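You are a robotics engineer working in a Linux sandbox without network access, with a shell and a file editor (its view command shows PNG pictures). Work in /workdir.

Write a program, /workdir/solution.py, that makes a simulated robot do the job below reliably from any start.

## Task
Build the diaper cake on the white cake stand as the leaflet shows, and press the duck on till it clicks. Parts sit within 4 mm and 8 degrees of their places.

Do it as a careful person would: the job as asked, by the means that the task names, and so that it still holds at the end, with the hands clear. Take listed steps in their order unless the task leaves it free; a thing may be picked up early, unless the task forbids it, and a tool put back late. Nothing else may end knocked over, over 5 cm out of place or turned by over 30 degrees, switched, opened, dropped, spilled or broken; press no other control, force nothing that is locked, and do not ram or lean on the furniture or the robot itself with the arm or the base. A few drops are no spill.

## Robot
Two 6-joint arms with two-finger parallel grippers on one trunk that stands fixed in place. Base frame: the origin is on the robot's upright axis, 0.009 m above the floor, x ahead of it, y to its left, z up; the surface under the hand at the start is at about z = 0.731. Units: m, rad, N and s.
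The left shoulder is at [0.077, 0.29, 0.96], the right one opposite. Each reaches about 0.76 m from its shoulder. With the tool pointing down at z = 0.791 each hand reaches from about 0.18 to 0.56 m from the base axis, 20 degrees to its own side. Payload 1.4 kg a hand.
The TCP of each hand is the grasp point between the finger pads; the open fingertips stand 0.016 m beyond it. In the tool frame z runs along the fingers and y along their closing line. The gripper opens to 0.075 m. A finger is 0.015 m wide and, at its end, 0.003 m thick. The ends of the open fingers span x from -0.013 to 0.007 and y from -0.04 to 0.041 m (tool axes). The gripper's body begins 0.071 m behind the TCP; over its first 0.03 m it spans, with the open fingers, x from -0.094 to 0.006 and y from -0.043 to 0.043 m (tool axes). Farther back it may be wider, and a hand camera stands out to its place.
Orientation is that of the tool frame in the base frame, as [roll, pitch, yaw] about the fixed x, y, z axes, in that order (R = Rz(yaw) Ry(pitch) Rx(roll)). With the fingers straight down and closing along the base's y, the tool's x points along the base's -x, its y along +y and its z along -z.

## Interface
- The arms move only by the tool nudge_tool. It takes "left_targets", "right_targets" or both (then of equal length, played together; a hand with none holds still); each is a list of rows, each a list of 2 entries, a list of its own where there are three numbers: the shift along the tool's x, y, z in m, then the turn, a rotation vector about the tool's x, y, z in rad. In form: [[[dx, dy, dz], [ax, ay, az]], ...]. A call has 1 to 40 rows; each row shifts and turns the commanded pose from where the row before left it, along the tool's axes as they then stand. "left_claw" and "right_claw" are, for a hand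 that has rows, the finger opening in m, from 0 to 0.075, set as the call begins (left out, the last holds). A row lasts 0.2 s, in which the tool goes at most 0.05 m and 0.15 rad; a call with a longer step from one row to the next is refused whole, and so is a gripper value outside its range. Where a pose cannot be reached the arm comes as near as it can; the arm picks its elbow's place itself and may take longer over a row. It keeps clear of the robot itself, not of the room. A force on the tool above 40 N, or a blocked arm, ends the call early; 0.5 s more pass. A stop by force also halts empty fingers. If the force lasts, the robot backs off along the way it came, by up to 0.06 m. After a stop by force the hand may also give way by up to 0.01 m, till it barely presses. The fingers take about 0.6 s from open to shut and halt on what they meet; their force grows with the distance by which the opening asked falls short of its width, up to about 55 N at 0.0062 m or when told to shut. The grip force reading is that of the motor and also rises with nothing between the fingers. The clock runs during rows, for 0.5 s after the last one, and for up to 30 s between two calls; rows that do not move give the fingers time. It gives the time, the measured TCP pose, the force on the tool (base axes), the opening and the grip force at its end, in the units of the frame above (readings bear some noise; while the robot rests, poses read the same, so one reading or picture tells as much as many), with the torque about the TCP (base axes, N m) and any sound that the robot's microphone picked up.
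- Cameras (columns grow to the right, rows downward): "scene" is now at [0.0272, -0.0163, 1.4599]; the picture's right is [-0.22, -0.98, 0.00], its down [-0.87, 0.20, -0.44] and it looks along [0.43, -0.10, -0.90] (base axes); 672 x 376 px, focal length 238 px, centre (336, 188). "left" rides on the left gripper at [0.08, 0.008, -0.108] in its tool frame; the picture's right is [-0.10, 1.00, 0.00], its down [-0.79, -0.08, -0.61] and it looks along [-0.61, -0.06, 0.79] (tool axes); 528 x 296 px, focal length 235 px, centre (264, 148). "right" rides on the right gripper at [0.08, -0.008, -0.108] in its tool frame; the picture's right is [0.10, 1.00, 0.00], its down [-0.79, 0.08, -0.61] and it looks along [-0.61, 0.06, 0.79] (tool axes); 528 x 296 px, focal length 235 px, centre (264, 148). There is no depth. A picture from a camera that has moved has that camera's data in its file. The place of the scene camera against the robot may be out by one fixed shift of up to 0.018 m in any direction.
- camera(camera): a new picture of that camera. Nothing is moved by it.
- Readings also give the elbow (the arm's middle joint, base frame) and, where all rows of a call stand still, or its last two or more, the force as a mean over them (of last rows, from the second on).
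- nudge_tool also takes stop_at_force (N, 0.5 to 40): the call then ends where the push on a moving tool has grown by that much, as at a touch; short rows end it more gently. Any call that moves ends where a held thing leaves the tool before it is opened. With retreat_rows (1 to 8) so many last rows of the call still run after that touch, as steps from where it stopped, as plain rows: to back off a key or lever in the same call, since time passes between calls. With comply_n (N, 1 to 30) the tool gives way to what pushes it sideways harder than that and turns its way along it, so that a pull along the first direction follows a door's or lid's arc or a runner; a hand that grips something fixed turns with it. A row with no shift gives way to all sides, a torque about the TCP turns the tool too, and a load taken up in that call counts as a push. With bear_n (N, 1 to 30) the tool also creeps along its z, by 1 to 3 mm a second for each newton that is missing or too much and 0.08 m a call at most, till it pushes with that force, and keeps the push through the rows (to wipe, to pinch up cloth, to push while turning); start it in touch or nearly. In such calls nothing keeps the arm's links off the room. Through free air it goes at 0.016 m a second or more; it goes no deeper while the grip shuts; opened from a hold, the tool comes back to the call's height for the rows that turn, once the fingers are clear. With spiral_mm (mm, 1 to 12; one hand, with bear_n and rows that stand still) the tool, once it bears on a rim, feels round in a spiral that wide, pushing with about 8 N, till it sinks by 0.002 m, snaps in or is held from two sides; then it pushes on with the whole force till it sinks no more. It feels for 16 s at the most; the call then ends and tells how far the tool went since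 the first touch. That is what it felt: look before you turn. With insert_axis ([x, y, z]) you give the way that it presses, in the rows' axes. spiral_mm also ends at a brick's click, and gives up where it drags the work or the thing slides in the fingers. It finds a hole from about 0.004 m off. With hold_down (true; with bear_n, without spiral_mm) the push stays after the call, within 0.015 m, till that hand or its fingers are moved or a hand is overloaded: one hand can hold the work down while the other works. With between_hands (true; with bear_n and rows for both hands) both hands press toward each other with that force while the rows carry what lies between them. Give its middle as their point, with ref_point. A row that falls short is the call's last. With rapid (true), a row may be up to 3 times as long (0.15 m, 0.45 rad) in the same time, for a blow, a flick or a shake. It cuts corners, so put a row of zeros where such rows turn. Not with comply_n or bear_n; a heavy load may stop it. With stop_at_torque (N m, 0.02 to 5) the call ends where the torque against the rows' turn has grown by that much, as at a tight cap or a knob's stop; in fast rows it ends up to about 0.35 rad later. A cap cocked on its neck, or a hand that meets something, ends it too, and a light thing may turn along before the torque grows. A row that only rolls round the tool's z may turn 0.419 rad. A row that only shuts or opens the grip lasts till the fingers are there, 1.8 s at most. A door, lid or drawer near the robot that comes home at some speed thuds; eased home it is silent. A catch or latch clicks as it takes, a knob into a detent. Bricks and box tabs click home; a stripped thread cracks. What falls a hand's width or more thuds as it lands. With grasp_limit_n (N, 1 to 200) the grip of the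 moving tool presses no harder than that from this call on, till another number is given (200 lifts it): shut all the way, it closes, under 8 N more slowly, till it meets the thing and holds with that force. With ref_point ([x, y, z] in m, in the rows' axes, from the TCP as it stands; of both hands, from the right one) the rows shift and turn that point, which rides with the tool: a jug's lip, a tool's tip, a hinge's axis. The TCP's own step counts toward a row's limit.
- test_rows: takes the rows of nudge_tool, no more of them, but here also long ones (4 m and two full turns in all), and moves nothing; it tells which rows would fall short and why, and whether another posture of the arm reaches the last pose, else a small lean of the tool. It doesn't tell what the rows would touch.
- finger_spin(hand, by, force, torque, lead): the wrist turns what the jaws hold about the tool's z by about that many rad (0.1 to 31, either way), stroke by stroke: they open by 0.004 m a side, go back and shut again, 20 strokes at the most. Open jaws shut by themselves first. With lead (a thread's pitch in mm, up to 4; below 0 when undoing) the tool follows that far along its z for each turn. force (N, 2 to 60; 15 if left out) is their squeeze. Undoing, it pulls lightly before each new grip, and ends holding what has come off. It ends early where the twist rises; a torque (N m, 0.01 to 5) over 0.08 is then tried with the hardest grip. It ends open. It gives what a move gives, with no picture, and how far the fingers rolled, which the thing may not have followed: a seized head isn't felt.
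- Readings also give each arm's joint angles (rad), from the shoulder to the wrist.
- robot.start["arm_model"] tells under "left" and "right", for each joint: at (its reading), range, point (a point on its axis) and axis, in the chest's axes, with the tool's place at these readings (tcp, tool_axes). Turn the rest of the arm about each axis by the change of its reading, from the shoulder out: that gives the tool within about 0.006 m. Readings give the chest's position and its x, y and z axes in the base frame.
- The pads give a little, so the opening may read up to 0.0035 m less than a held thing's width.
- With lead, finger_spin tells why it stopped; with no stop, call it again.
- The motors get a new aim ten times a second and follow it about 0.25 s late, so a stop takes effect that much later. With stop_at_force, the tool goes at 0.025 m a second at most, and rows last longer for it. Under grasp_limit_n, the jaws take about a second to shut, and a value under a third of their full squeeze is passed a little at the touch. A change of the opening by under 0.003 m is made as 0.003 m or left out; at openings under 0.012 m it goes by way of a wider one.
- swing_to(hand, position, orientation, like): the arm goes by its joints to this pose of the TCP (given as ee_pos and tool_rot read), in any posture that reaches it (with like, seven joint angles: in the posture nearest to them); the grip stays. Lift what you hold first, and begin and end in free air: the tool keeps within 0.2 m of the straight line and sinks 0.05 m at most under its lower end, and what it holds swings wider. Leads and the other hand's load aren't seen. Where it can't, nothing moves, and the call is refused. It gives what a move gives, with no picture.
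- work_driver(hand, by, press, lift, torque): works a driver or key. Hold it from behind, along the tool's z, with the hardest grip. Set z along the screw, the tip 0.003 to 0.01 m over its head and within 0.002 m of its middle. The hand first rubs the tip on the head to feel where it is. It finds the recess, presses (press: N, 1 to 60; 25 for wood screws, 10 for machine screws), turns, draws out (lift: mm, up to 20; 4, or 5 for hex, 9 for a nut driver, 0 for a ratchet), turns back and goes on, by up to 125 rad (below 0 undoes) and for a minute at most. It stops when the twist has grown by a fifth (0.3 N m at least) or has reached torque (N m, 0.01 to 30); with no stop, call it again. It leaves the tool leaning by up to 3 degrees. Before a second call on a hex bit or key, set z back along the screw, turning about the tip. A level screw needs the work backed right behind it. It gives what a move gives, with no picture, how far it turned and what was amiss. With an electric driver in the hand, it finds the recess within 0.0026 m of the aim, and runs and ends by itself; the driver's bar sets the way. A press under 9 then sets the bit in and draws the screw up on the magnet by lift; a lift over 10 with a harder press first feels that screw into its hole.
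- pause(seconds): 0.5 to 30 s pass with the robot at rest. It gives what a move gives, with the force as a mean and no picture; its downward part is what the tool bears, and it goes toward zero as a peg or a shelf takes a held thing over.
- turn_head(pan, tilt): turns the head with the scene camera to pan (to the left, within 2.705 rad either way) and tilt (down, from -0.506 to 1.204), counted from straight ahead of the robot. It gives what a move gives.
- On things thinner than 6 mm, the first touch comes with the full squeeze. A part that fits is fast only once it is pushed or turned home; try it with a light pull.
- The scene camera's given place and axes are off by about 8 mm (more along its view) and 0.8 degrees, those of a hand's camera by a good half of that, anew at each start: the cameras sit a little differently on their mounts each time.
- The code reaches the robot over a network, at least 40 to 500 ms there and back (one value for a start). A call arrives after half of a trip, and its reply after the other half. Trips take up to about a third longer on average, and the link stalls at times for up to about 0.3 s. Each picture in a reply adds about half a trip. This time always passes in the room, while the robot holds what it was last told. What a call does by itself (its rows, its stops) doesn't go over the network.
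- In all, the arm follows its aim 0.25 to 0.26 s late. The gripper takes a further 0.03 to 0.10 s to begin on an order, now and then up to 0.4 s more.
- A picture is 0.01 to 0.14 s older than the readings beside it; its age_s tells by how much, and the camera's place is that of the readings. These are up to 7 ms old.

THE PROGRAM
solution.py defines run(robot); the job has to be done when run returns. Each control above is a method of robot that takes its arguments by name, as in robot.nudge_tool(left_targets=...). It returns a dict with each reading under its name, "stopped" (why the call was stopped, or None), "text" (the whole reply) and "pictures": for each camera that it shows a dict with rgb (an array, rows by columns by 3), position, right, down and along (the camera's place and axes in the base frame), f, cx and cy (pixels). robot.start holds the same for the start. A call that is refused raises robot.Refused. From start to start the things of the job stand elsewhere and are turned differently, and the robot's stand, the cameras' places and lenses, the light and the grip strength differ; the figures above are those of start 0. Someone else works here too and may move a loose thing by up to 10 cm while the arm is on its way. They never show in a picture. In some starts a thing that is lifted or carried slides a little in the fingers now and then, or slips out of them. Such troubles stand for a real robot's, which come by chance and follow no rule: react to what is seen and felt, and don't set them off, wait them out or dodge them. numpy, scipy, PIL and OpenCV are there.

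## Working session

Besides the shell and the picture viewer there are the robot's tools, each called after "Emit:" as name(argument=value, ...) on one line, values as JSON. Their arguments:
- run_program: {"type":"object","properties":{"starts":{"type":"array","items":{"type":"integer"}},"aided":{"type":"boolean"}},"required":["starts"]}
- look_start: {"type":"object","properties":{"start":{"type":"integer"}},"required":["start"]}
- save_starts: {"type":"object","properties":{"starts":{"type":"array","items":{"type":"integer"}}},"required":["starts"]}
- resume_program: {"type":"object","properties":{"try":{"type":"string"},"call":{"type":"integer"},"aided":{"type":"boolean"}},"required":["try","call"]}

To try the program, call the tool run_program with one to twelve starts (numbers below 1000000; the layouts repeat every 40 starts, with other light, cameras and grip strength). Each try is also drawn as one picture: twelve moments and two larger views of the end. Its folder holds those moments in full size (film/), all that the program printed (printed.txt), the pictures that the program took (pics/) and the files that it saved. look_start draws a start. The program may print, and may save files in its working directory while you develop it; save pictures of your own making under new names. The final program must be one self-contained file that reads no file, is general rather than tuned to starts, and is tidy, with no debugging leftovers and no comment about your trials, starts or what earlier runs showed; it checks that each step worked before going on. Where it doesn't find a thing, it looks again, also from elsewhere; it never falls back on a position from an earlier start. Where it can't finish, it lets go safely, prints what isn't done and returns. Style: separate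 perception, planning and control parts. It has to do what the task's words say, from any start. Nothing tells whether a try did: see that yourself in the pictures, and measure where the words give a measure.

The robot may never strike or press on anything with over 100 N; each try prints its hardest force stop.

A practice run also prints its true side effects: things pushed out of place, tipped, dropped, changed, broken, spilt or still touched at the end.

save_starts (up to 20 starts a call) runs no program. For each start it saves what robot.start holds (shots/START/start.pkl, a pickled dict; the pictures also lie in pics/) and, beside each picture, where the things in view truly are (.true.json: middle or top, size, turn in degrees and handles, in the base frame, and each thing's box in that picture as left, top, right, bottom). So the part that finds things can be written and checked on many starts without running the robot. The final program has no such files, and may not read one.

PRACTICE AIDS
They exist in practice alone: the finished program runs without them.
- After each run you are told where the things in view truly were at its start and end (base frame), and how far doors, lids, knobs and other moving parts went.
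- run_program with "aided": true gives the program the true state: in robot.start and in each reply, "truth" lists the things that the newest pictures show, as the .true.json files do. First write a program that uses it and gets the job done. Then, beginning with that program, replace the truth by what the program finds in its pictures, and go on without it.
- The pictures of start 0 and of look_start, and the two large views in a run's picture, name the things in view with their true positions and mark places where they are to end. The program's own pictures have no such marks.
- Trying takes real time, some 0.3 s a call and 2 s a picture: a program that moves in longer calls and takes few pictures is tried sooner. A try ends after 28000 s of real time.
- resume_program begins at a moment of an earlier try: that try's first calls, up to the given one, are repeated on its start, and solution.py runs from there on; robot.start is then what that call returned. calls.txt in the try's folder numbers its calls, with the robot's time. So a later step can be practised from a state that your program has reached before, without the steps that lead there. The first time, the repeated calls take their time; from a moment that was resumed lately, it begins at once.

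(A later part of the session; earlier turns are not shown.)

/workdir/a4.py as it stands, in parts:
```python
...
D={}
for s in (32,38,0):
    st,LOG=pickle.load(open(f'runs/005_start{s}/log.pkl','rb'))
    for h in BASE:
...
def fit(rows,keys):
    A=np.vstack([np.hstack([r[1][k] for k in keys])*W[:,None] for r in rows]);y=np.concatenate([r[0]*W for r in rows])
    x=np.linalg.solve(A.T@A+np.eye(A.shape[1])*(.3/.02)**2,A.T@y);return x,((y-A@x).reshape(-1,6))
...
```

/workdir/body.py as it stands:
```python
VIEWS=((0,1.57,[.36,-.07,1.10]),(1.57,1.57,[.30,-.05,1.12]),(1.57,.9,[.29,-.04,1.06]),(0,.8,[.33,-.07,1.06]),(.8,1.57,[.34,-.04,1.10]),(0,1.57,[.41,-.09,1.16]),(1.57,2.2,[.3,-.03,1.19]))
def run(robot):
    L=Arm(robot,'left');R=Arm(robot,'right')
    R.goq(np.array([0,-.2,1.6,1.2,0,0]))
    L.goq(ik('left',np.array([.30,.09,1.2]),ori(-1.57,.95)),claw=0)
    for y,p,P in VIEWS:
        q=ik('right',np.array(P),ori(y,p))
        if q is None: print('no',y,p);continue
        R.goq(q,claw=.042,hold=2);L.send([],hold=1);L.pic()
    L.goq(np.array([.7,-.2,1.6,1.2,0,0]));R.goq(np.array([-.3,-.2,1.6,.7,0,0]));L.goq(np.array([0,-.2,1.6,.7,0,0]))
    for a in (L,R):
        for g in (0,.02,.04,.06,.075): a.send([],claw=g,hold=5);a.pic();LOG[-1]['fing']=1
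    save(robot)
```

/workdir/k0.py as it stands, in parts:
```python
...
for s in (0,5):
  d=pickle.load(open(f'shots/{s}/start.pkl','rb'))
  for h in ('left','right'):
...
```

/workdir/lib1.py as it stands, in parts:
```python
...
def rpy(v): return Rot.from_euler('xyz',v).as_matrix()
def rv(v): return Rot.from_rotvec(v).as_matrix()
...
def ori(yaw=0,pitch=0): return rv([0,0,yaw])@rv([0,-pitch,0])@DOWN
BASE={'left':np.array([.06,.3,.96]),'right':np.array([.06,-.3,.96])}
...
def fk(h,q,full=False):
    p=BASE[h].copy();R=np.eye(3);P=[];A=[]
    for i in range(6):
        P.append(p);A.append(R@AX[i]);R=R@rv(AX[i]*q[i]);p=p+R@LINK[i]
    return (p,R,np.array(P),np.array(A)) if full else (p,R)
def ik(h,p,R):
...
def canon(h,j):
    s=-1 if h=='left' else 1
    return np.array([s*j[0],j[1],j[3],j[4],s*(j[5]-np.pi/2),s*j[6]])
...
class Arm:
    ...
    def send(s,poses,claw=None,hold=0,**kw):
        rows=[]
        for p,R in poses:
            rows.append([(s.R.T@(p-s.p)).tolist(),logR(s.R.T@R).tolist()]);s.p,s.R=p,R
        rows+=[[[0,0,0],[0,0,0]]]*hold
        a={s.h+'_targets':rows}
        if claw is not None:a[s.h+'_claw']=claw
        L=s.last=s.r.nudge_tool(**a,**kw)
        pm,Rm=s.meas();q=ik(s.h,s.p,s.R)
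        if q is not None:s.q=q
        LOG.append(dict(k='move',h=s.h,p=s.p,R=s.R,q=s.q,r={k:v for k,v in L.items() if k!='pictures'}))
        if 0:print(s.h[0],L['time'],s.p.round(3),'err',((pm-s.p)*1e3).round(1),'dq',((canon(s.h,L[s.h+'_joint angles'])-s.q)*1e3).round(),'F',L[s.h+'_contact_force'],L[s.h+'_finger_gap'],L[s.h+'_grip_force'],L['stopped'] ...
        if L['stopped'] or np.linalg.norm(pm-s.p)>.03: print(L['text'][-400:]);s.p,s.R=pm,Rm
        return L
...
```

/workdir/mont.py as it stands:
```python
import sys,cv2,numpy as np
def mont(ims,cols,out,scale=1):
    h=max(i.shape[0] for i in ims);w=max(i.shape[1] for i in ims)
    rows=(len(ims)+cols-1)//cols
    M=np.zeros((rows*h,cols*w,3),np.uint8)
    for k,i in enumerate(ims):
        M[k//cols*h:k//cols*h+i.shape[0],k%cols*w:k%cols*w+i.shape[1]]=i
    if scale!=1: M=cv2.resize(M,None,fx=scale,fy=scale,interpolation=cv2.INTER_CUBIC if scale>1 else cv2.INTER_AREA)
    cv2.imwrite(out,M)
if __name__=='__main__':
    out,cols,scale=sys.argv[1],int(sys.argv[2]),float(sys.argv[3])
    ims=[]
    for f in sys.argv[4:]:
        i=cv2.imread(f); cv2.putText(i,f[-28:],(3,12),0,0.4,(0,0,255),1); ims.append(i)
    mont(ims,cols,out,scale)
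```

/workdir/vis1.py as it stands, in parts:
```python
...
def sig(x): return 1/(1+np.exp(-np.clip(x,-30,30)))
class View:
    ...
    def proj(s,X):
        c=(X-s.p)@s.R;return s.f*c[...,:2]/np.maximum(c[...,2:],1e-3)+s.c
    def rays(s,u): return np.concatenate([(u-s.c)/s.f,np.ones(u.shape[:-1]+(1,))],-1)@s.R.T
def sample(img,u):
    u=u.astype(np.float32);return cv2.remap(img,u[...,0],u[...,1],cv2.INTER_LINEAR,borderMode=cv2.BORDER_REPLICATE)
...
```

Emit:
run_program(starts=[32])

```text
start 32: the program crashed; ended at 2 s after 1 calls; force stops 0; side effects: none; picture: runs/008_start32/film.png
truly, at the start (base frame, m): cake stand middle [0.434, -0.011, 0.841], turned -96.0 degrees; ribbon band middle [0.516, 0.244, 0.759], turned -98.0 degrees; cake tier middle [0.611, -0.184, 0.758], turned 5.0 degrees; diaper roll middle [0.283, -0.051, 0.778], turned -95.0 degrees; diaper roll middle [0.327, 0.17, 0.778], turned 27.0 degrees; diaper roll middle [0.278, 0.413, 0.778], turned -80.0 degrees; diaper roll middle [0.351, 0.359, 0.778], turned -75.0 degrees; diaper roll middle [0.339, 0.527, 0.778], turned -99.0 degrees; diaper roll middle [0.461, 0.397, 0.778], turned -124.0 degrees; terry roll middle [0.404, -0.187, 0.778], turned -144.0 degrees; terry roll middle [0.618, -0.032, 0.778], turned -39.0 degrees; terry roll middle [0.257, -0.16, 0.778], turned -120.0 degrees; terry roll middle [0.341, -0.305, 0.778], turned 71.0 degrees; duck topper middle [0.426, -0.368, 0.752], turned 150.0 degrees
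truly, at the end (base frame, m): cake stand middle [0.434, -0.011, 0.841], turned -96.0 degrees; ribbon band middle [0.516, 0.244, 0.759], turned -98.0 degrees; cake tier middle [0.611, -0.184, 0.758], turned 5.0 degrees; diaper roll middle [0.283, -0.051, 0.778], turned -95.0 degrees; diaper roll middle [0.327, 0.17, 0.778], turned 27.0 degrees; diaper roll middle [0.278, 0.413, 0.778], turned -80.0 degrees; diaper roll middle [0.351, 0.359, 0.778], turned -75.0 degrees; diaper roll middle [0.339, 0.527, 0.778], turned -99.0 degrees; diaper roll middle [0.461, 0.397, 0.778], turned -124.0 degrees; terry roll middle [0.404, -0.187, 0.778], turned -144.0 degrees; terry roll middle [0.618, -0.032, 0.778], turned -39.0 degrees; terry roll middle [0.257, -0.16, 0.778], turned -120.0 degrees; terry roll middle [0.341, -0.305, 0.778], turned 71.0 degrees; duck topper middle [0.426, -0.368, 0.752], turned 150.0 degrees
Traceback (most recent call last):
  File "solution.py", line 69, in run
    L.goq(ik('left',np.array([.30,.09,1.2]),ori(-1.57,.95)),claw=0)
    ~~~~~^^^^^^^^^^^^^^^^^^^^^^^^^^^^^^^^^^^^^^^^^^^^^^^^^^^^^^^^^^
  File "solution.py", line 58, in goq
    P=[(s.p,s.R)]+[fk(s.h,s.q+(q-s.q)*i/n) for i in range(1,n+1)]
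                               ~^~~~
TypeError: unsupported operand type(s) for -: 'NoneType' and 'float'
```

```bash
cd /workdir; cat > a8.py <<'E'
from a4 import *
import mont,glob
st,LOG=pickle.load(open(sorted(glob.glob('runs/*_start32/log.pkl'))[-1],'rb'))
X={h:fit(D[32,h],['off','base','tilt','mount'])[0] for h in BASE}
def true(h,r,mount):
    q=canon(h,r[h+'_joint angles']);p,R,P,A=fk(h,q,True);Z=np.zeros((3,3));x=X[h].copy()
    if not mount:x[11:16]=0
    y=np.hstack([np.c_[np.cross(A,p-P),A].T,np.r_[np.eye(3),Z],np.c_[np.cross(np.eye(3)[:2],p-P[0]),np.eye(3)[:2]].T,np.block([[R,Z],[Z,R]])])@x
    return p,R,y[:3],rv(y[3:])
ims=[]
for i,l in enumerate([l for l in LOG if l['k']=='pic' and 'fing' not in l]):
    v=View(l['pic']);p,R,d,Q=true('left',l['r'],1);v.p=p+d+Q@(v.p-p);v.R=Q@v.R
    p,R,d,Q=true('right',l['r'],0);p=p+d;R=Q@R;k=4
    im=cv2.resize((255*(v.rgb[...,::-1]/255)**.55).astype(np.uint8),None,fx=k,fy=k,interpolation=cv2.INTER_CUBIC)
    side=abs(R[1,1])>.9
    for a in np.arange(-10,11):
        for z in np.arange(-14,3):
            if side:P=[a*.01,.021,z*.01]
            else:P=[0,a*.01,z*.01]
            if not side and z not in(0,-6):continue
            u=v.proj(p+R@P);cv2.circle(im,tuple(np.round((u+.5)*k-.5).astype(int)),2 if a%5==0 and z%5==0 else 1,(0,255,0) if a==0 or z==0 else (0,0,255),-1)
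    ims.append(im[::-1,::-1][145*k:,170*k:370*k])
mont.mont(ims[:6],2,'v/a.png')
E
python3 a8.py
```

```text
(no output)
```

View /workdir/v/a.png

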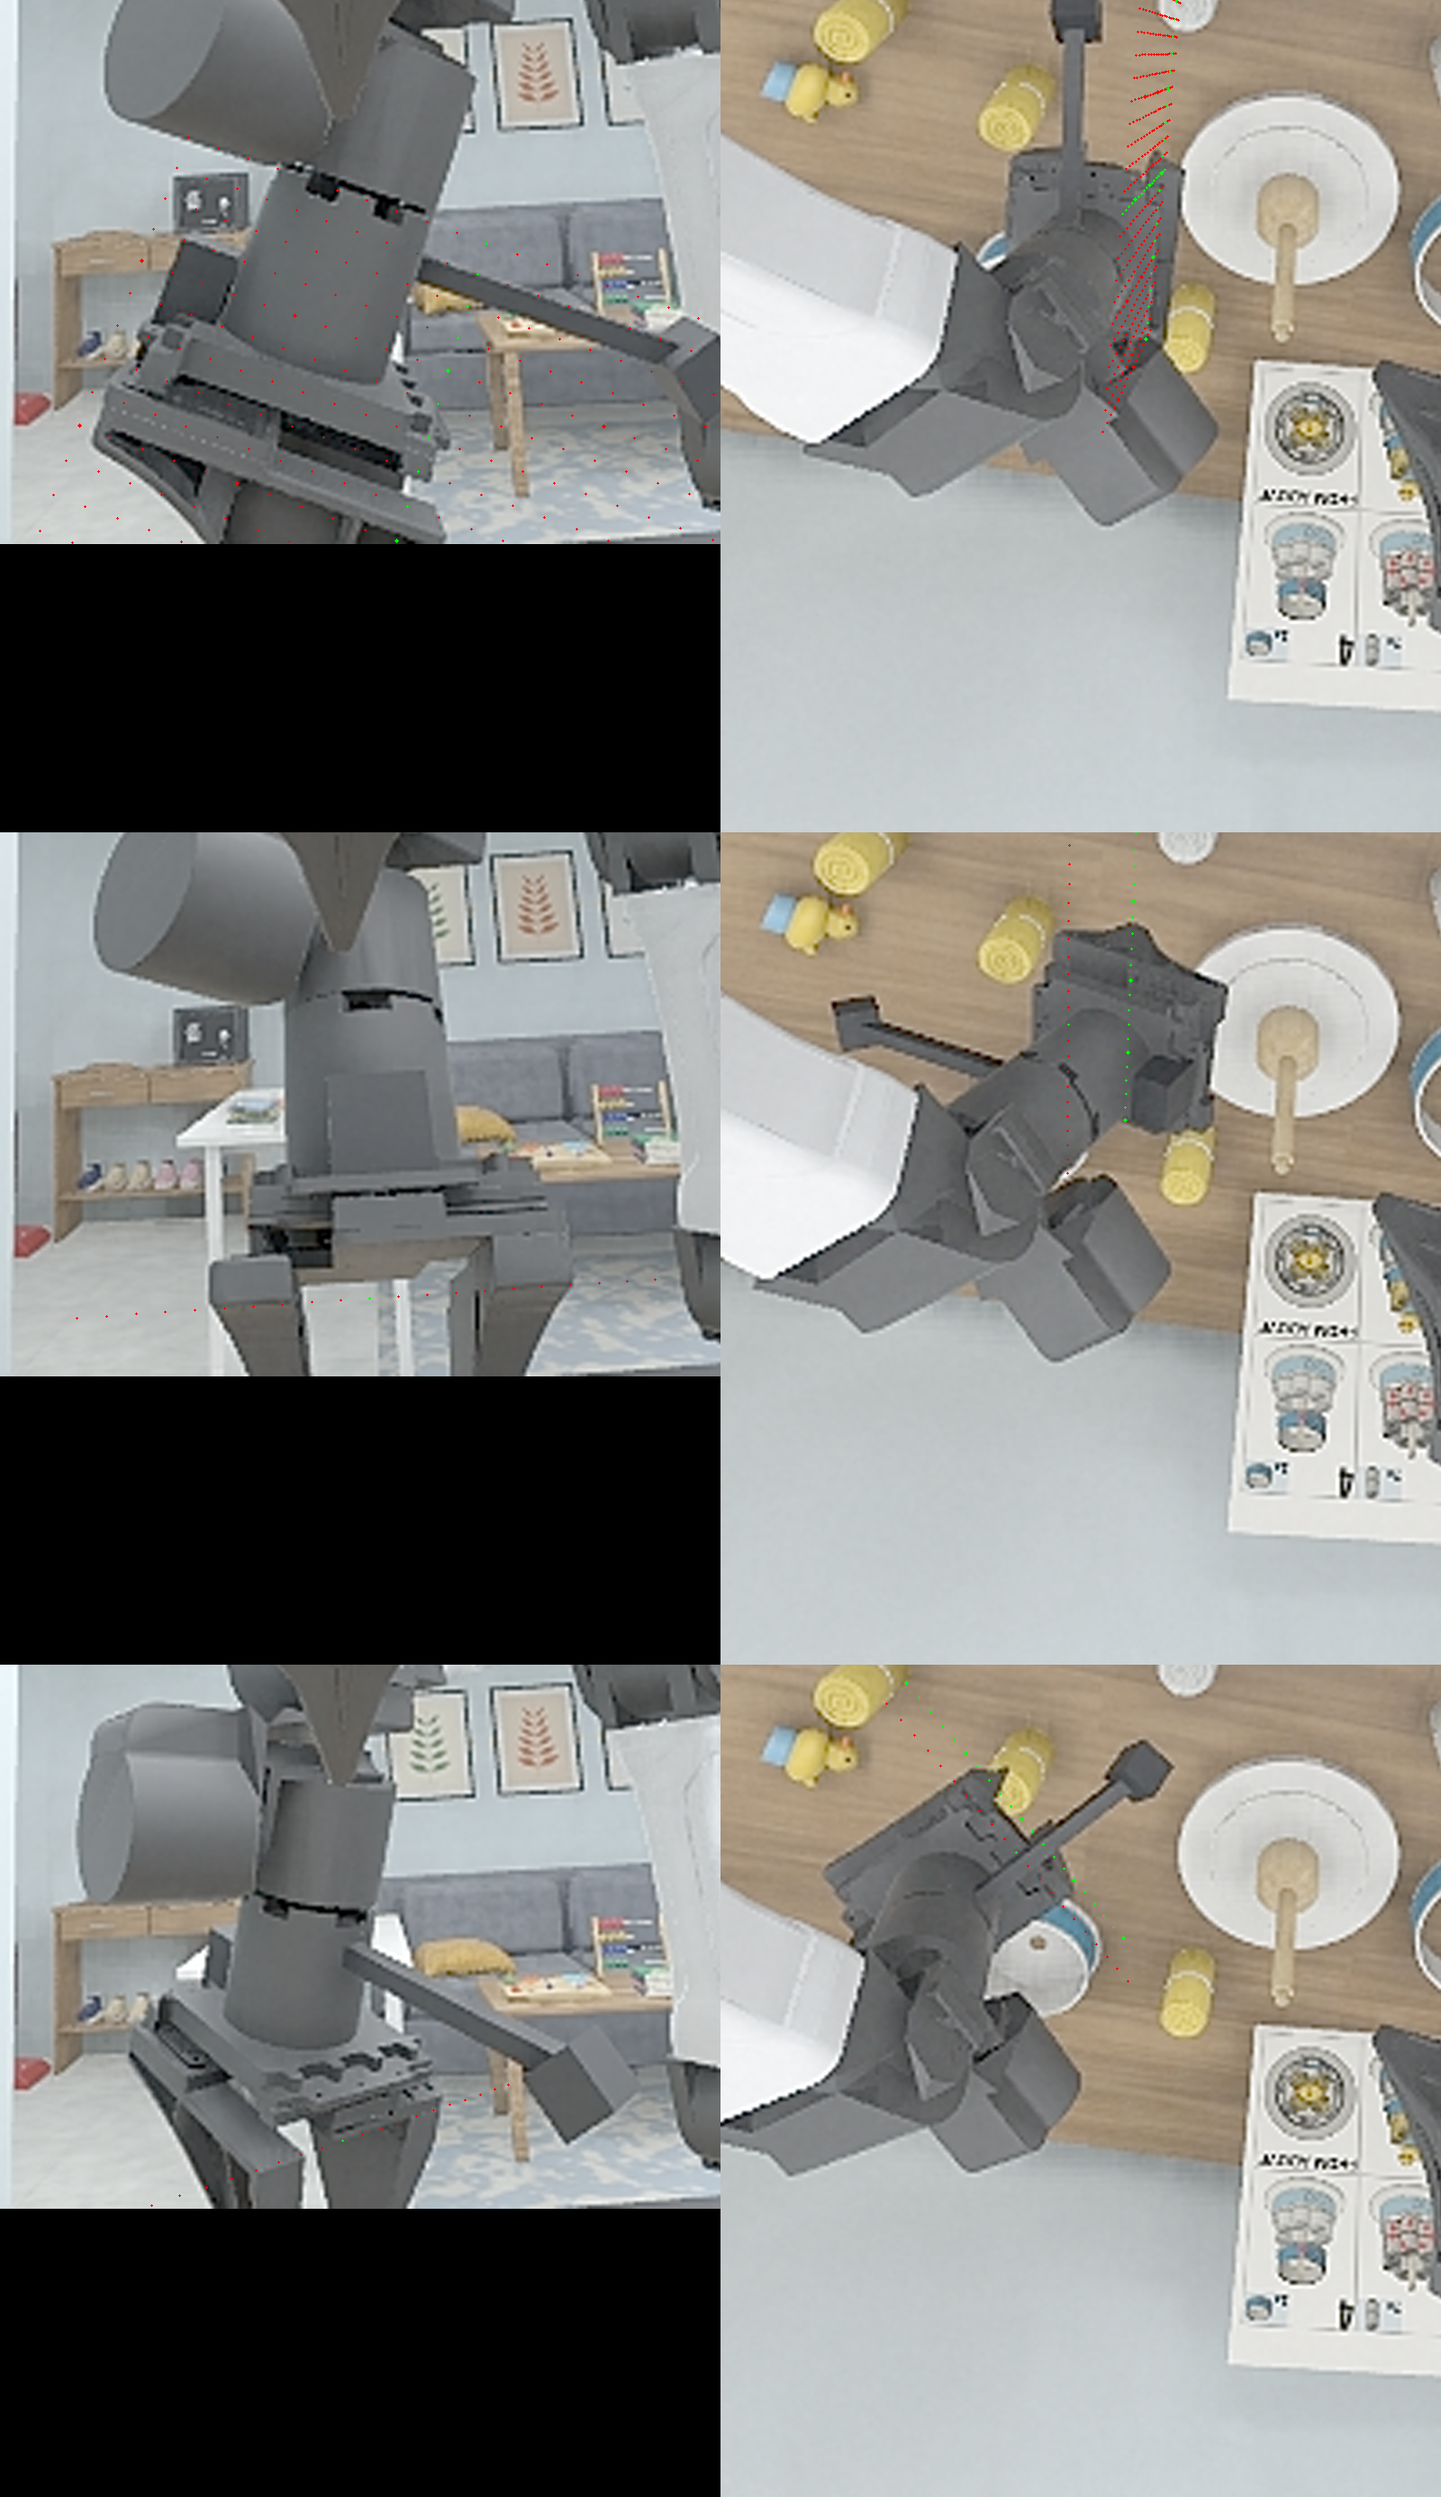

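```bash
cd /workdir; sed -i 's/\[.30,.09,1.2\]),ori(-1.57,.95)/[.32,.09,1.16]),ori(-1.57,1.1)/' body.py; cat lib1.py body.py > solution.py; python3 -c "
from solution import *
print(ik('left',np.array([.32,.09,1.16]),ori(-1.57,1.1)))
st,LOG=pickle.load(open('runs/005_start0/log.pkl','rb'))
M=[l for l in LOG if l['k']=='move' and l['h']=='right']
print(set(k for l in M for k in l['r']));print(M[5]['r']['text'][:100],M[5]['r']['time']-M[4]['r']['time'],M[5]['p'])
"
```

```text
[-0.3048 -0.0376  1.3773  1.2682  1.0159  0.9632]
{'left_joint angles', 'left_finger_gap', 'left_ee_pos', 'left_moment', 'left_tool_rot', 'truth', 'right_finger_gap', 'left_contact_force', 'chest position', "right joints allow a turn about the tool's z of", 'right_ee_pos', 'left_grip_force', 'left_elbow', 'time', 'chest axes', 'left_mean force', 'right_elbow', 'right_grip_force', 'stopped', 'right_contact_force', 'right hand out of reach, approached as far as the arm can', 'right_mean force', 'text', 'right_moment', 'right_joint angles', 'right_tool_rot', 'head pan, tilt'}
time: 103.0
left_ee_pos: [0.2828, 0.4849, 1.0923]
left_tool_rot: [-3.138, 0.548, -2.45]
left_contact 1.9000000000000057 [ 0.1205 -0.0115  0.9999]
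```

Emit:
run_program(starts=[32], aided=true)

```text
start 32: the program ran to its end; ended at 58 s after 43 calls; force stops 0; side effects: none; picture: runs/009_start32/film.png
truly, at the start (base frame, m): cake stand middle [0.434, -0.011, 0.841], turned -96.0 degrees; ribbon band middle [0.516, 0.244, 0.759], turned -98.0 degrees; cake tier middle [0.611, -0.184, 0.758], turned 5.0 degrees; diaper roll middle [0.283, -0.051, 0.778], turned -95.0 degrees; diaper roll middle [0.327, 0.17, 0.778], turned 27.0 degrees; diaper roll middle [0.278, 0.413, 0.778], turned -80.0 degrees; diaper roll middle [0.351, 0.359, 0.778], turned -75.0 degrees; diaper roll middle [0.339, 0.527, 0.778], turned -99.0 degrees; diaper roll middle [0.461, 0.397, 0.778], turned -124.0 degrees; terry roll middle [0.404, -0.187, 0.778], turned -144.0 degrees; terry roll middle [0.618, -0.032, 0.778], turned -39.0 degrees; terry roll middle [0.257, -0.16, 0.778], turned -120.0 degrees; terry roll middle [0.341, -0.305, 0.778], turned 71.0 degrees; duck topper middle [0.426, -0.368, 0.752], turned 150.0 degrees
truly, at the end (base frame, m): cake stand middle [0.434, -0.011, 0.841], turned -96.0 degrees; ribbon band middle [0.516, 0.244, 0.759], turned -98.0 degrees; cake tier middle [0.611, -0.184, 0.758], turned 5.0 degrees; diaper roll middle [0.283, -0.051, 0.778], turned -95.0 degrees; diaper roll middle [0.327, 0.17, 0.778], turned 27.0 degrees; diaper roll middle [0.278, 0.413, 0.778], turned -80.0 degrees; diaper roll middle [0.351, 0.359, 0.778], turned -75.0 degrees; diaper roll middle [0.575, 0.39, 0.778], turned 159.0 degrees; diaper roll middle [0.339, 0.527, 0.778], turned -99.0 degrees; diaper roll middle [0.461, 0.397, 0.778], turned -124.0 degrees; terry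 roll middle [0.404, -0.187, 0.778], turned -144.0 degrees; terry roll middle [0.618, -0.032, 0.778], turned -39.0 degrees; terry roll middle [0.257, -0.16, 0.778], turned -120.0 degrees; terry roll middle [0.341, -0.305, 0.778], turned 71.0 degrees; duck topper middle [0.426, -0.368, 0.752], turned 150.0 degrees
no 1.57 2.2
```

```bash
cd /workdir; python3 a8.py
```

```text
(no output)
```

View /workdir/v/a.png

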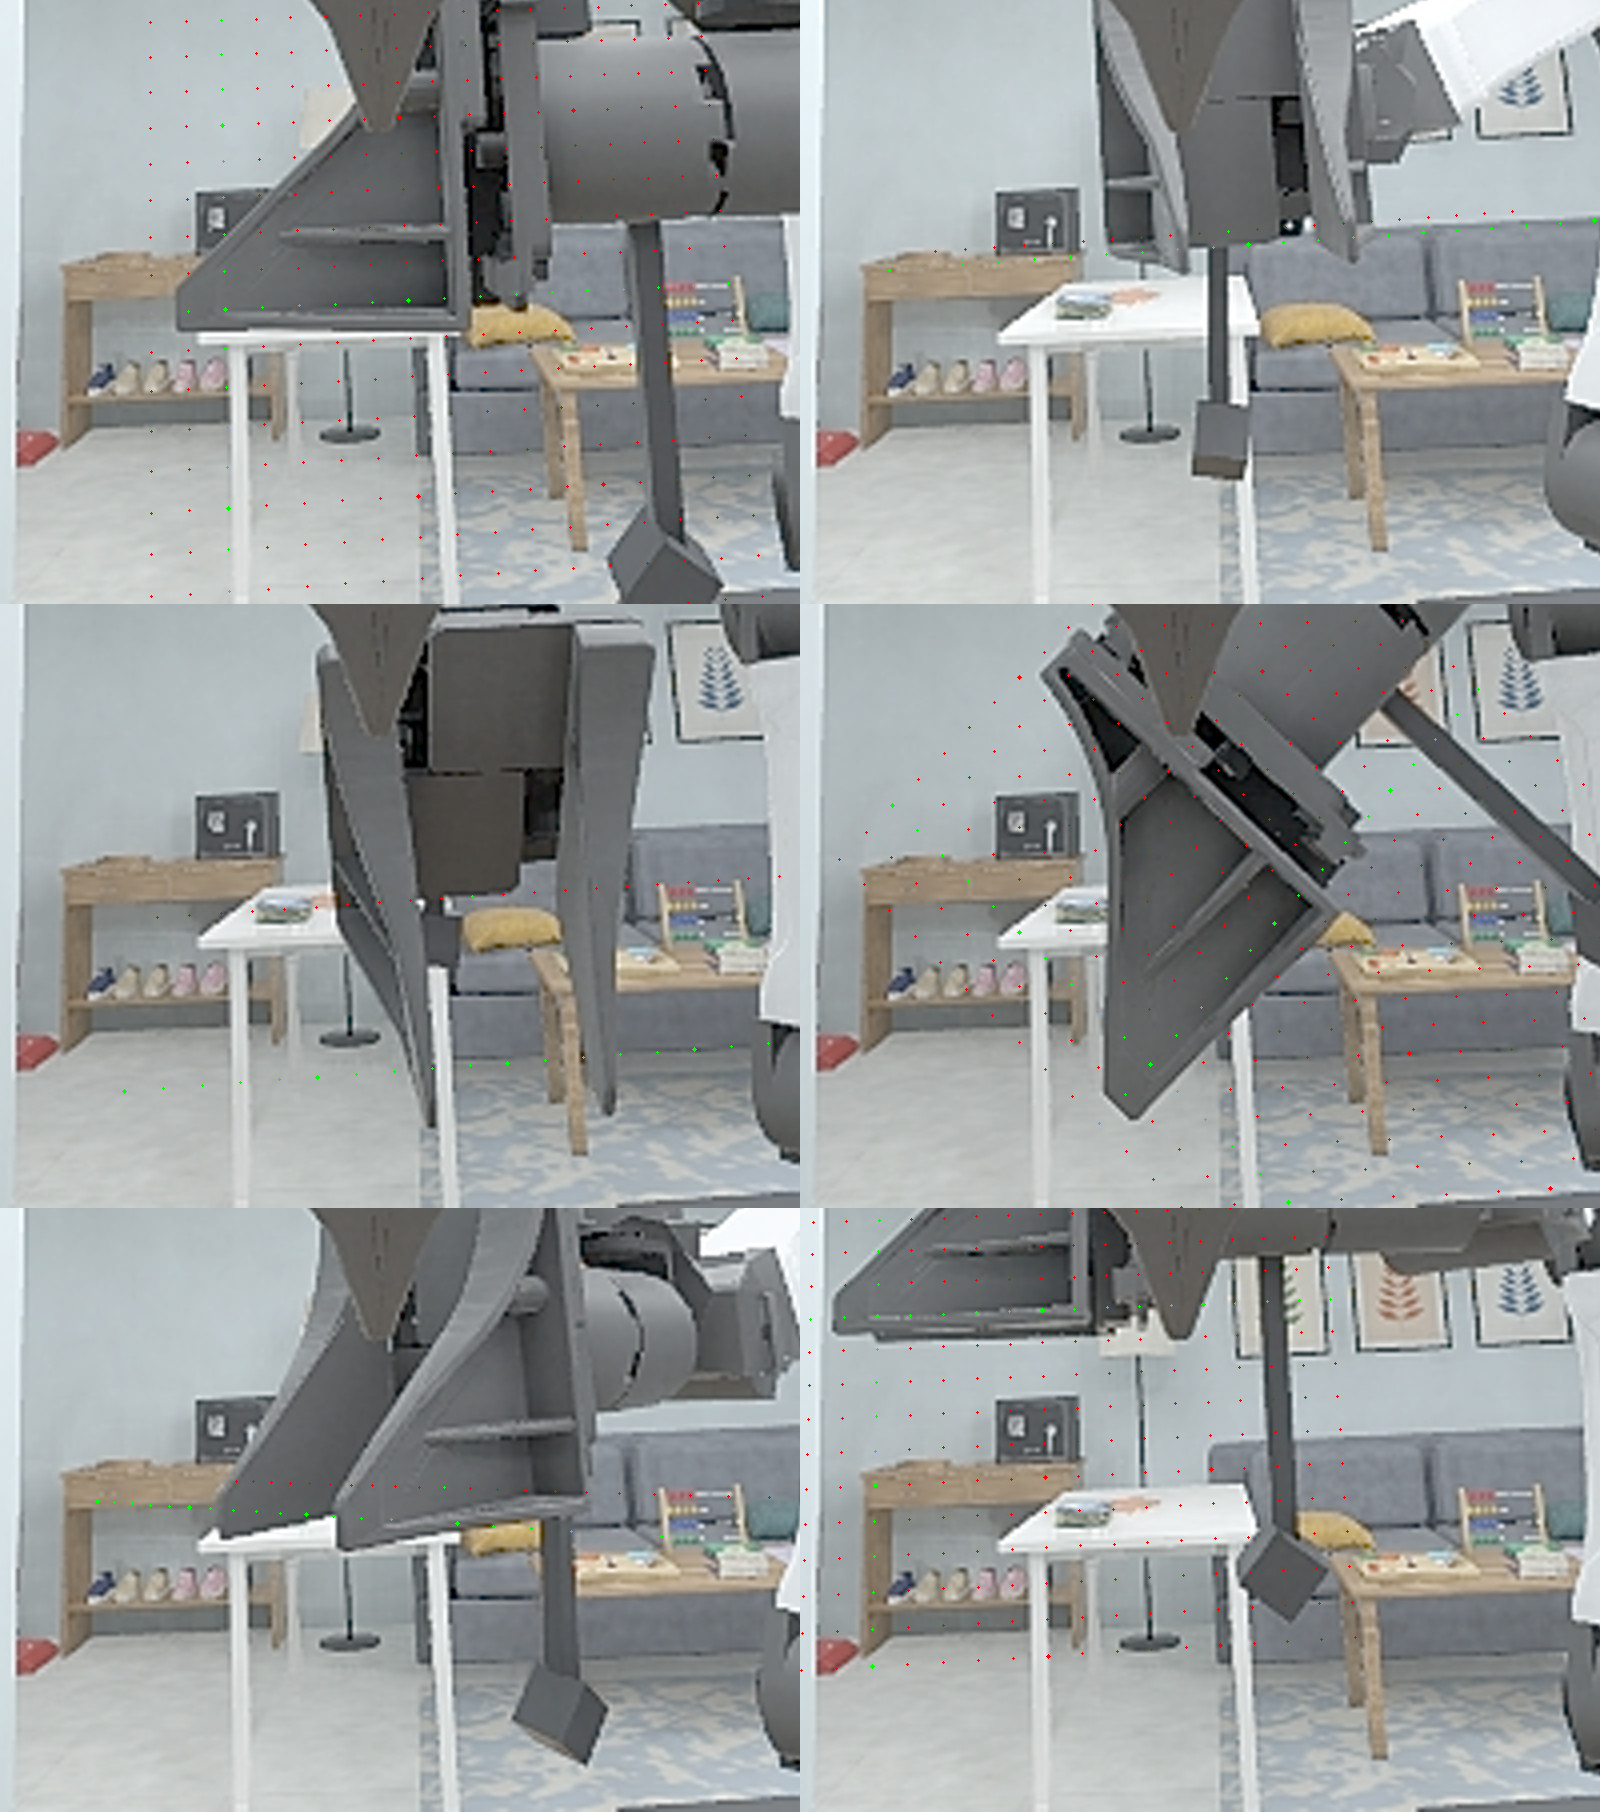

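```bash
cd /workdir
cat > a9.py <<'E'
from vis1 import *
from scipy.optimize import least_squares
import scipy.sparse as sp
for s in (32,38):
  st,LOG=pickle.load(open(f'runs/005_start{s}/log.pkl','rb'))
  for h in BASE:
    X=[];Y=[]
    for l in [l for l in LOG if l['k']=='move' and l['h']==h]:
        q=canon(h,l['r'][h+'_joint angles']);p,R,P,A=fk(h,q,True);J=np.c_[np.cross(A,p-P),A]
        X.append(q-l['q']);Y.append(J@np.r_[l['r'][h+'_contact_force'],l['r'][h+'_moment']])
    X=np.array(X);Y=np.array(Y);print('kp',np.round([np.polyfit(X[:,i],Y[:,i],1)[0] for i in range(6)],1),np.round([np.corrcoef(X[:,i],Y[:,i])[0,1] for i in range(6)],2))
obs=[]
def add(key,h,pic,r):
    v=View(pic);p,R=np.array(r[h+'_ee_pos']),rpy(r[h+'_tool_rot']);v.p=R.T@(v.p-p);v.R=R.T@v.R;v.p0,v.R0=v.p,v.R;v.g=v.rgb.mean(2);v.member=v.block=v.rgb=None;obs.append((key,v,r[h+'_finger_gap']))
for s in range(40):
    d=pickle.load(open(f'shots/{s}/start.pkl','rb'))
    for h in BASE:add((s,h),h,d['pictures'][h],d)
for s in (0,32,38):
    st,LOG=pickle.load(open(f'runs/005_start{s}/log.pkl','rb'))
    for h in BASE:
        for l in [l for l in LOG if l['k']=='pic' and l['h']==h][:3]:add((s,h),h,l['pic'],l['r'])
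keys=sorted(set(o[0] for o in obs))
V0=np.array([[6,20,-58],[6,18,-45],[6,5,0],[6,2,14],[6,0,14],[-5,0,13],[-58,2,-40]])*1e-3
def pts(V,gap):
    X=[];T=[]
    for s in (1,-1):
        W=V*[1,s,1]+[0,s*gap/2,0]
        for i,n in ((0,6),(1,14),(2,6),(3,1),(4,3),(5,10)):
            if i>3 and gap<.03:continue
            t=(np.arange(n)+.5)/n*.9+.05;X.append(W[i]+t[:,None]*(W[i+1]-W[i]));T.append(np.tile(s*(W[i+1]-W[i]),(n,1)))
    return np.vstack(X),np.vstack(T)
def setc(x):
    for k,v,g in obs:
        d=x[21+6*keys.index(k):][:6];v.p=v.p0+d[:3]*.003;v.R=rv(d[3:]*.005)@v.R0
    return V0+x[:21].reshape(7,3)*.003
x=np.zeros(21+6*len(keys))
for rng in (16,10,5,3):
    V=setc(x);M=[]
    for k,v,g in obs:
        X,T=pts(V,g);u=v.proj(X);t=v.proj(X+1e-3*T)-u;n=np.c_[t[:,1],-t[:,0]]/np.linalg.norm(t,axis=1)[:,None];n=-n
        o=np.arange(-rng-2,rng+2.1,.25);P=sample(v.g,u[:,None]+o[:,None]*n[:,None]);G=(P[:,12:-4]-P[:,4:-12])*sig((85-P[:,:-16])/10);j=G.argmax(1)
        w=np.maximum(G,0)**2*(abs(np.arange(G.shape[1])-j[:,None])<8);M.append((u+n*((w@o[8:-8])/(w.sum(1)+1e-9))[:,None],n*(G.max(1)>20)[:,None]))
    def res(x):
        V=setc(x);return np.concatenate([((v.proj(pts(V,g)[0])-m[0])*m[1]).sum(1)/.4 for (k,v,g),m in zip(obs,M)]+[x])
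    S=sp.lil_matrix((len(res(x)),len(x)));r=0
    for (k,v,g),m in zip(obs,M):
        c=21+6*keys.index(k);S[r:r+len(m[0]),:21]=1;S[r:r+len(m[0]),c:c+6]=1;r+=len(m[0])
    S[r+np.arange(len(x)),np.arange(len(x))]=1
    o=least_squares(res,x,jac_sparsity=S,loss='soft_l1',f_scale=max(2,rng/2),max_nfev=25);x=o.x;print(np.median(abs(o.fun[:r]))*.4)
print((setc(x)*1e3).round(1).tolist());C=x[21:].reshape(-1,6)*[3,3,3,5,5,5];print(C[::2].mean(0),C[1::2].mean(0),C.std(0),abs(C).max(0))
for s in (32,38,0):
    for h in BASE:print(s,h,C[keys.index((s,h))].round(1))
print(np.std([v.p0 for k,v,g in obs[:80:2]],0),np.mean([v.p0 for k,v,g in obs[:80:2]],0),np.std([v.p for k,v,g in obs[:80:2]],0))
d=pickle.load(open('shots/0/start.pkl','rb'));v=View(d['pictures']['scene'])
for u in ([128,306],[505,208],[521,309],[331,335],[185,318],[455,255]):
    r=v.rays(np.array(u,float));print(u,(v.p+r*(.893-v.p[2])/r[2]).round(3))
E
time python3 a9.py
```

```text
kp [ 28.3  -9.4  78.5 -33.2  -5.3   9.5] [ 0.42 -0.21  0.75 -0.41 -0.4   0.64]
kp [ 16.3  -0.7  75.4 -25.2  -3.5   8. ] [ 0.44 -0.01  0.78 -0.29 -0.26  0.65]
kp [ 19.4 -18.1  75.6 -51.8  -2.9   8.7] [ 0.32 -0.43  0.75 -0.55 -0.21  0.61]
kp [ 34.2  -9.8  68.7 -58.1  -9.8   7.5] [ 0.52 -0.24  0.62 -0.5  -0.6   0.62]
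0.3438356690666797
0.24547777206119537
0.11203712489135068
0.09165101641529927
[[5.9, 23.0, -59.1], [7.3, 19.5, -46.3], [6.8, 6.4, -13.8], [6.4, 3.1, 6.4], [3.9, 0.3, 16.6], [-8.0, -0.5, 12.8], [-57.0, 2.0, -44.2]]
[-0.409  -0.2214  1.2854 -3.0898  0.2111 -1.6175] [ 0.6163 -0.0046 -0.9048  3.7201  0.0449  0.8125] [3.8898 2.4586 3.7729 5.2503 4.4647 3.8072] [ 9.4673  4.839   9.2516 12.7163 12.7105  9.8455]
32 left [-3.6 -0.7  2.9 -3.2  2.2 -9.8]
32 right [-0.8  0.8 -6.  10.   0.3  1.4]
38 left [-2.5 -0.9  1.  -4.4 -0.7  3.3]
38 right [ 1.  -0.5  2.5 10.6 12.7  3.6]
0 left [-7.9 -1.4  5.2 -4.6 10.6 -2.3]
0 right [ 1.3  1.1  3.9  7.6 11.4  6.8]
[0.0002 0.0002 0.0002] [ 0.0794  0.0072 -0.1086] [0.0038 0.0025 0.0032]
[128, 306] [0.122 0.416 0.893]
[505, 208] [ 0.15  -0.486  0.893]
[521, 309] [-0.065 -0.399  0.893]
[331, 335] [-0.024  0.004  0.893]
[185, 318] [0.073 0.296 0.893]
[455, 255] [ 0.069 -0.311  0.893]
real	0m42.696s
user	0m42.167s
sys	0m0.475s
```

```bash
cd /workdir; ls; python3 - <<'E'
s=open('a9.py').read()
a=s.index('for s in (32,38):');b=s.index('obs=[]');s=s[:a]+s[b:]
s=s[:s.index("d=pickle.load(open('shots/0/start.pkl','rb'));v=View")]
s=s.replace("V0=np.array([[6,20,-58],[6,18,-45],[6,5,0],[6,2,14],[6,0,14],[-5,0,13],[-58,2,-40]])*1e-3","V0=np.array([[[6,22,-56],[7,19.5,-46],[6.8,6,-12],[6.4,2,14],[6,0,15],[-8,0,13],[-57,2,-44]]]*2)*1e-3")
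s=s.replace("def pts(V,gap):","def pts(V,gap,h):").replace("W=V*[1,s,1]","W=V[int((s>0)!=(h=='left'))]*[1,s,1]").replace("pts(V,g)","pts(V,g,k[1])").replace('21','42').replace("reshape(7,3)*.003","reshape(2,7,3)*.001")
s=s.replace("for rng in (16,10,5,3):","for rng in (20,14,8,5,3,3):")
s+='''
import mont
V=setc(x);ims=[]
for k,v,g in obs[86:92:1]:
    im=cv2.cvtColor(cv2.resize(v.g.astype(np.uint8),None,fx=4,fy=4,interpolation=cv2.INTER_CUBIC),8)
    for u in v.proj(pts(V,g,k[1])[0]): cv2.circle(im,tuple(np.round((u+.5)*4-.5).astype(int)),2,(0,0,255),-1)
    ims.append(im[::-1,::-1][350:800,650:1500])
mont.mont([ims[0],ims[2],ims[3],ims[5]],2,'v/a.png',.8)
pickle.dump({k:x[42+6*i:][:6]*[.003,.003,.003,.005,.005,.005] for i,k in enumerate(keys)},open('mounts.pkl','wb'))
'''
open('a10.py','w').write(s)
E
time python3 a10.py
```

```text
a1.py
a2.py
a3.py
a4.py
a5.py
a6.py
a7.py
a8.py
a9.py
body.py
cams.pkl
cams2.pkl
k0.py
lib0.py
lib1.py
mont.py
pics
runs
shots
solution.py
start0
tab.py
tab2.py
v
vis1.py
0.26385201434879035
0.15458193119155503
0.12980889938826629
0.12081145536359816
0.11702245634772486
0.11720266190064424
[[[5.2, 23.2, -55.2], [7.3, 21.0, -49.5], [7.1, 6.2, -13.8], [6.9, 1.5, 13.2], [3.3, 0.0, 18.2], [-11.3, -0.3, 12.8], [-57.5, 2.1, -43.6]], [[7.5, 23.5, -55.5], [7.6, 19.4, -46.0], [7.4, 6.3, -14.1], [7.3, 1.7, 12.5], [4.7, 0.3, 15.4], [-8.2, 0.2, 14.0], [-57.1, 2.5, -43.9]]]
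[-0.176  -0.0712  1.3775  0.1549  0.3263 -0.7066] [ 0.8851 -0.1354 -0.8143  0.6583 -0.1066 -0.0207] [3.8799 2.4301 3.7987 4.1129 4.1491 4.1571] [ 9.4188  4.7862  9.2292  9.358  10.8686 13.0457]
32 left [-3.5 -0.2  3.   0.7  3.1 -6. ]
32 right [-0.3  0.2 -5.8  5.8 -2.  -1.6]
38 left [-1.7 -0.3  1.2  0.3 -6.6  6.2]
38 right [ 1.5 -1.   2.7  6.7  9.6  0.5]
0 left [-7.3 -0.9  5.4  0.1  6.   0.5]
0 right [2.  0.6 4.  3.2 7.1 3.8]
[0.0002 0.0002 0.0002] [ 0.0794  0.0072 -0.1086] [0.0038 0.0025 0.0033]
real	2m6.547s
user	2m1.407s
sys	0m0.604s
```

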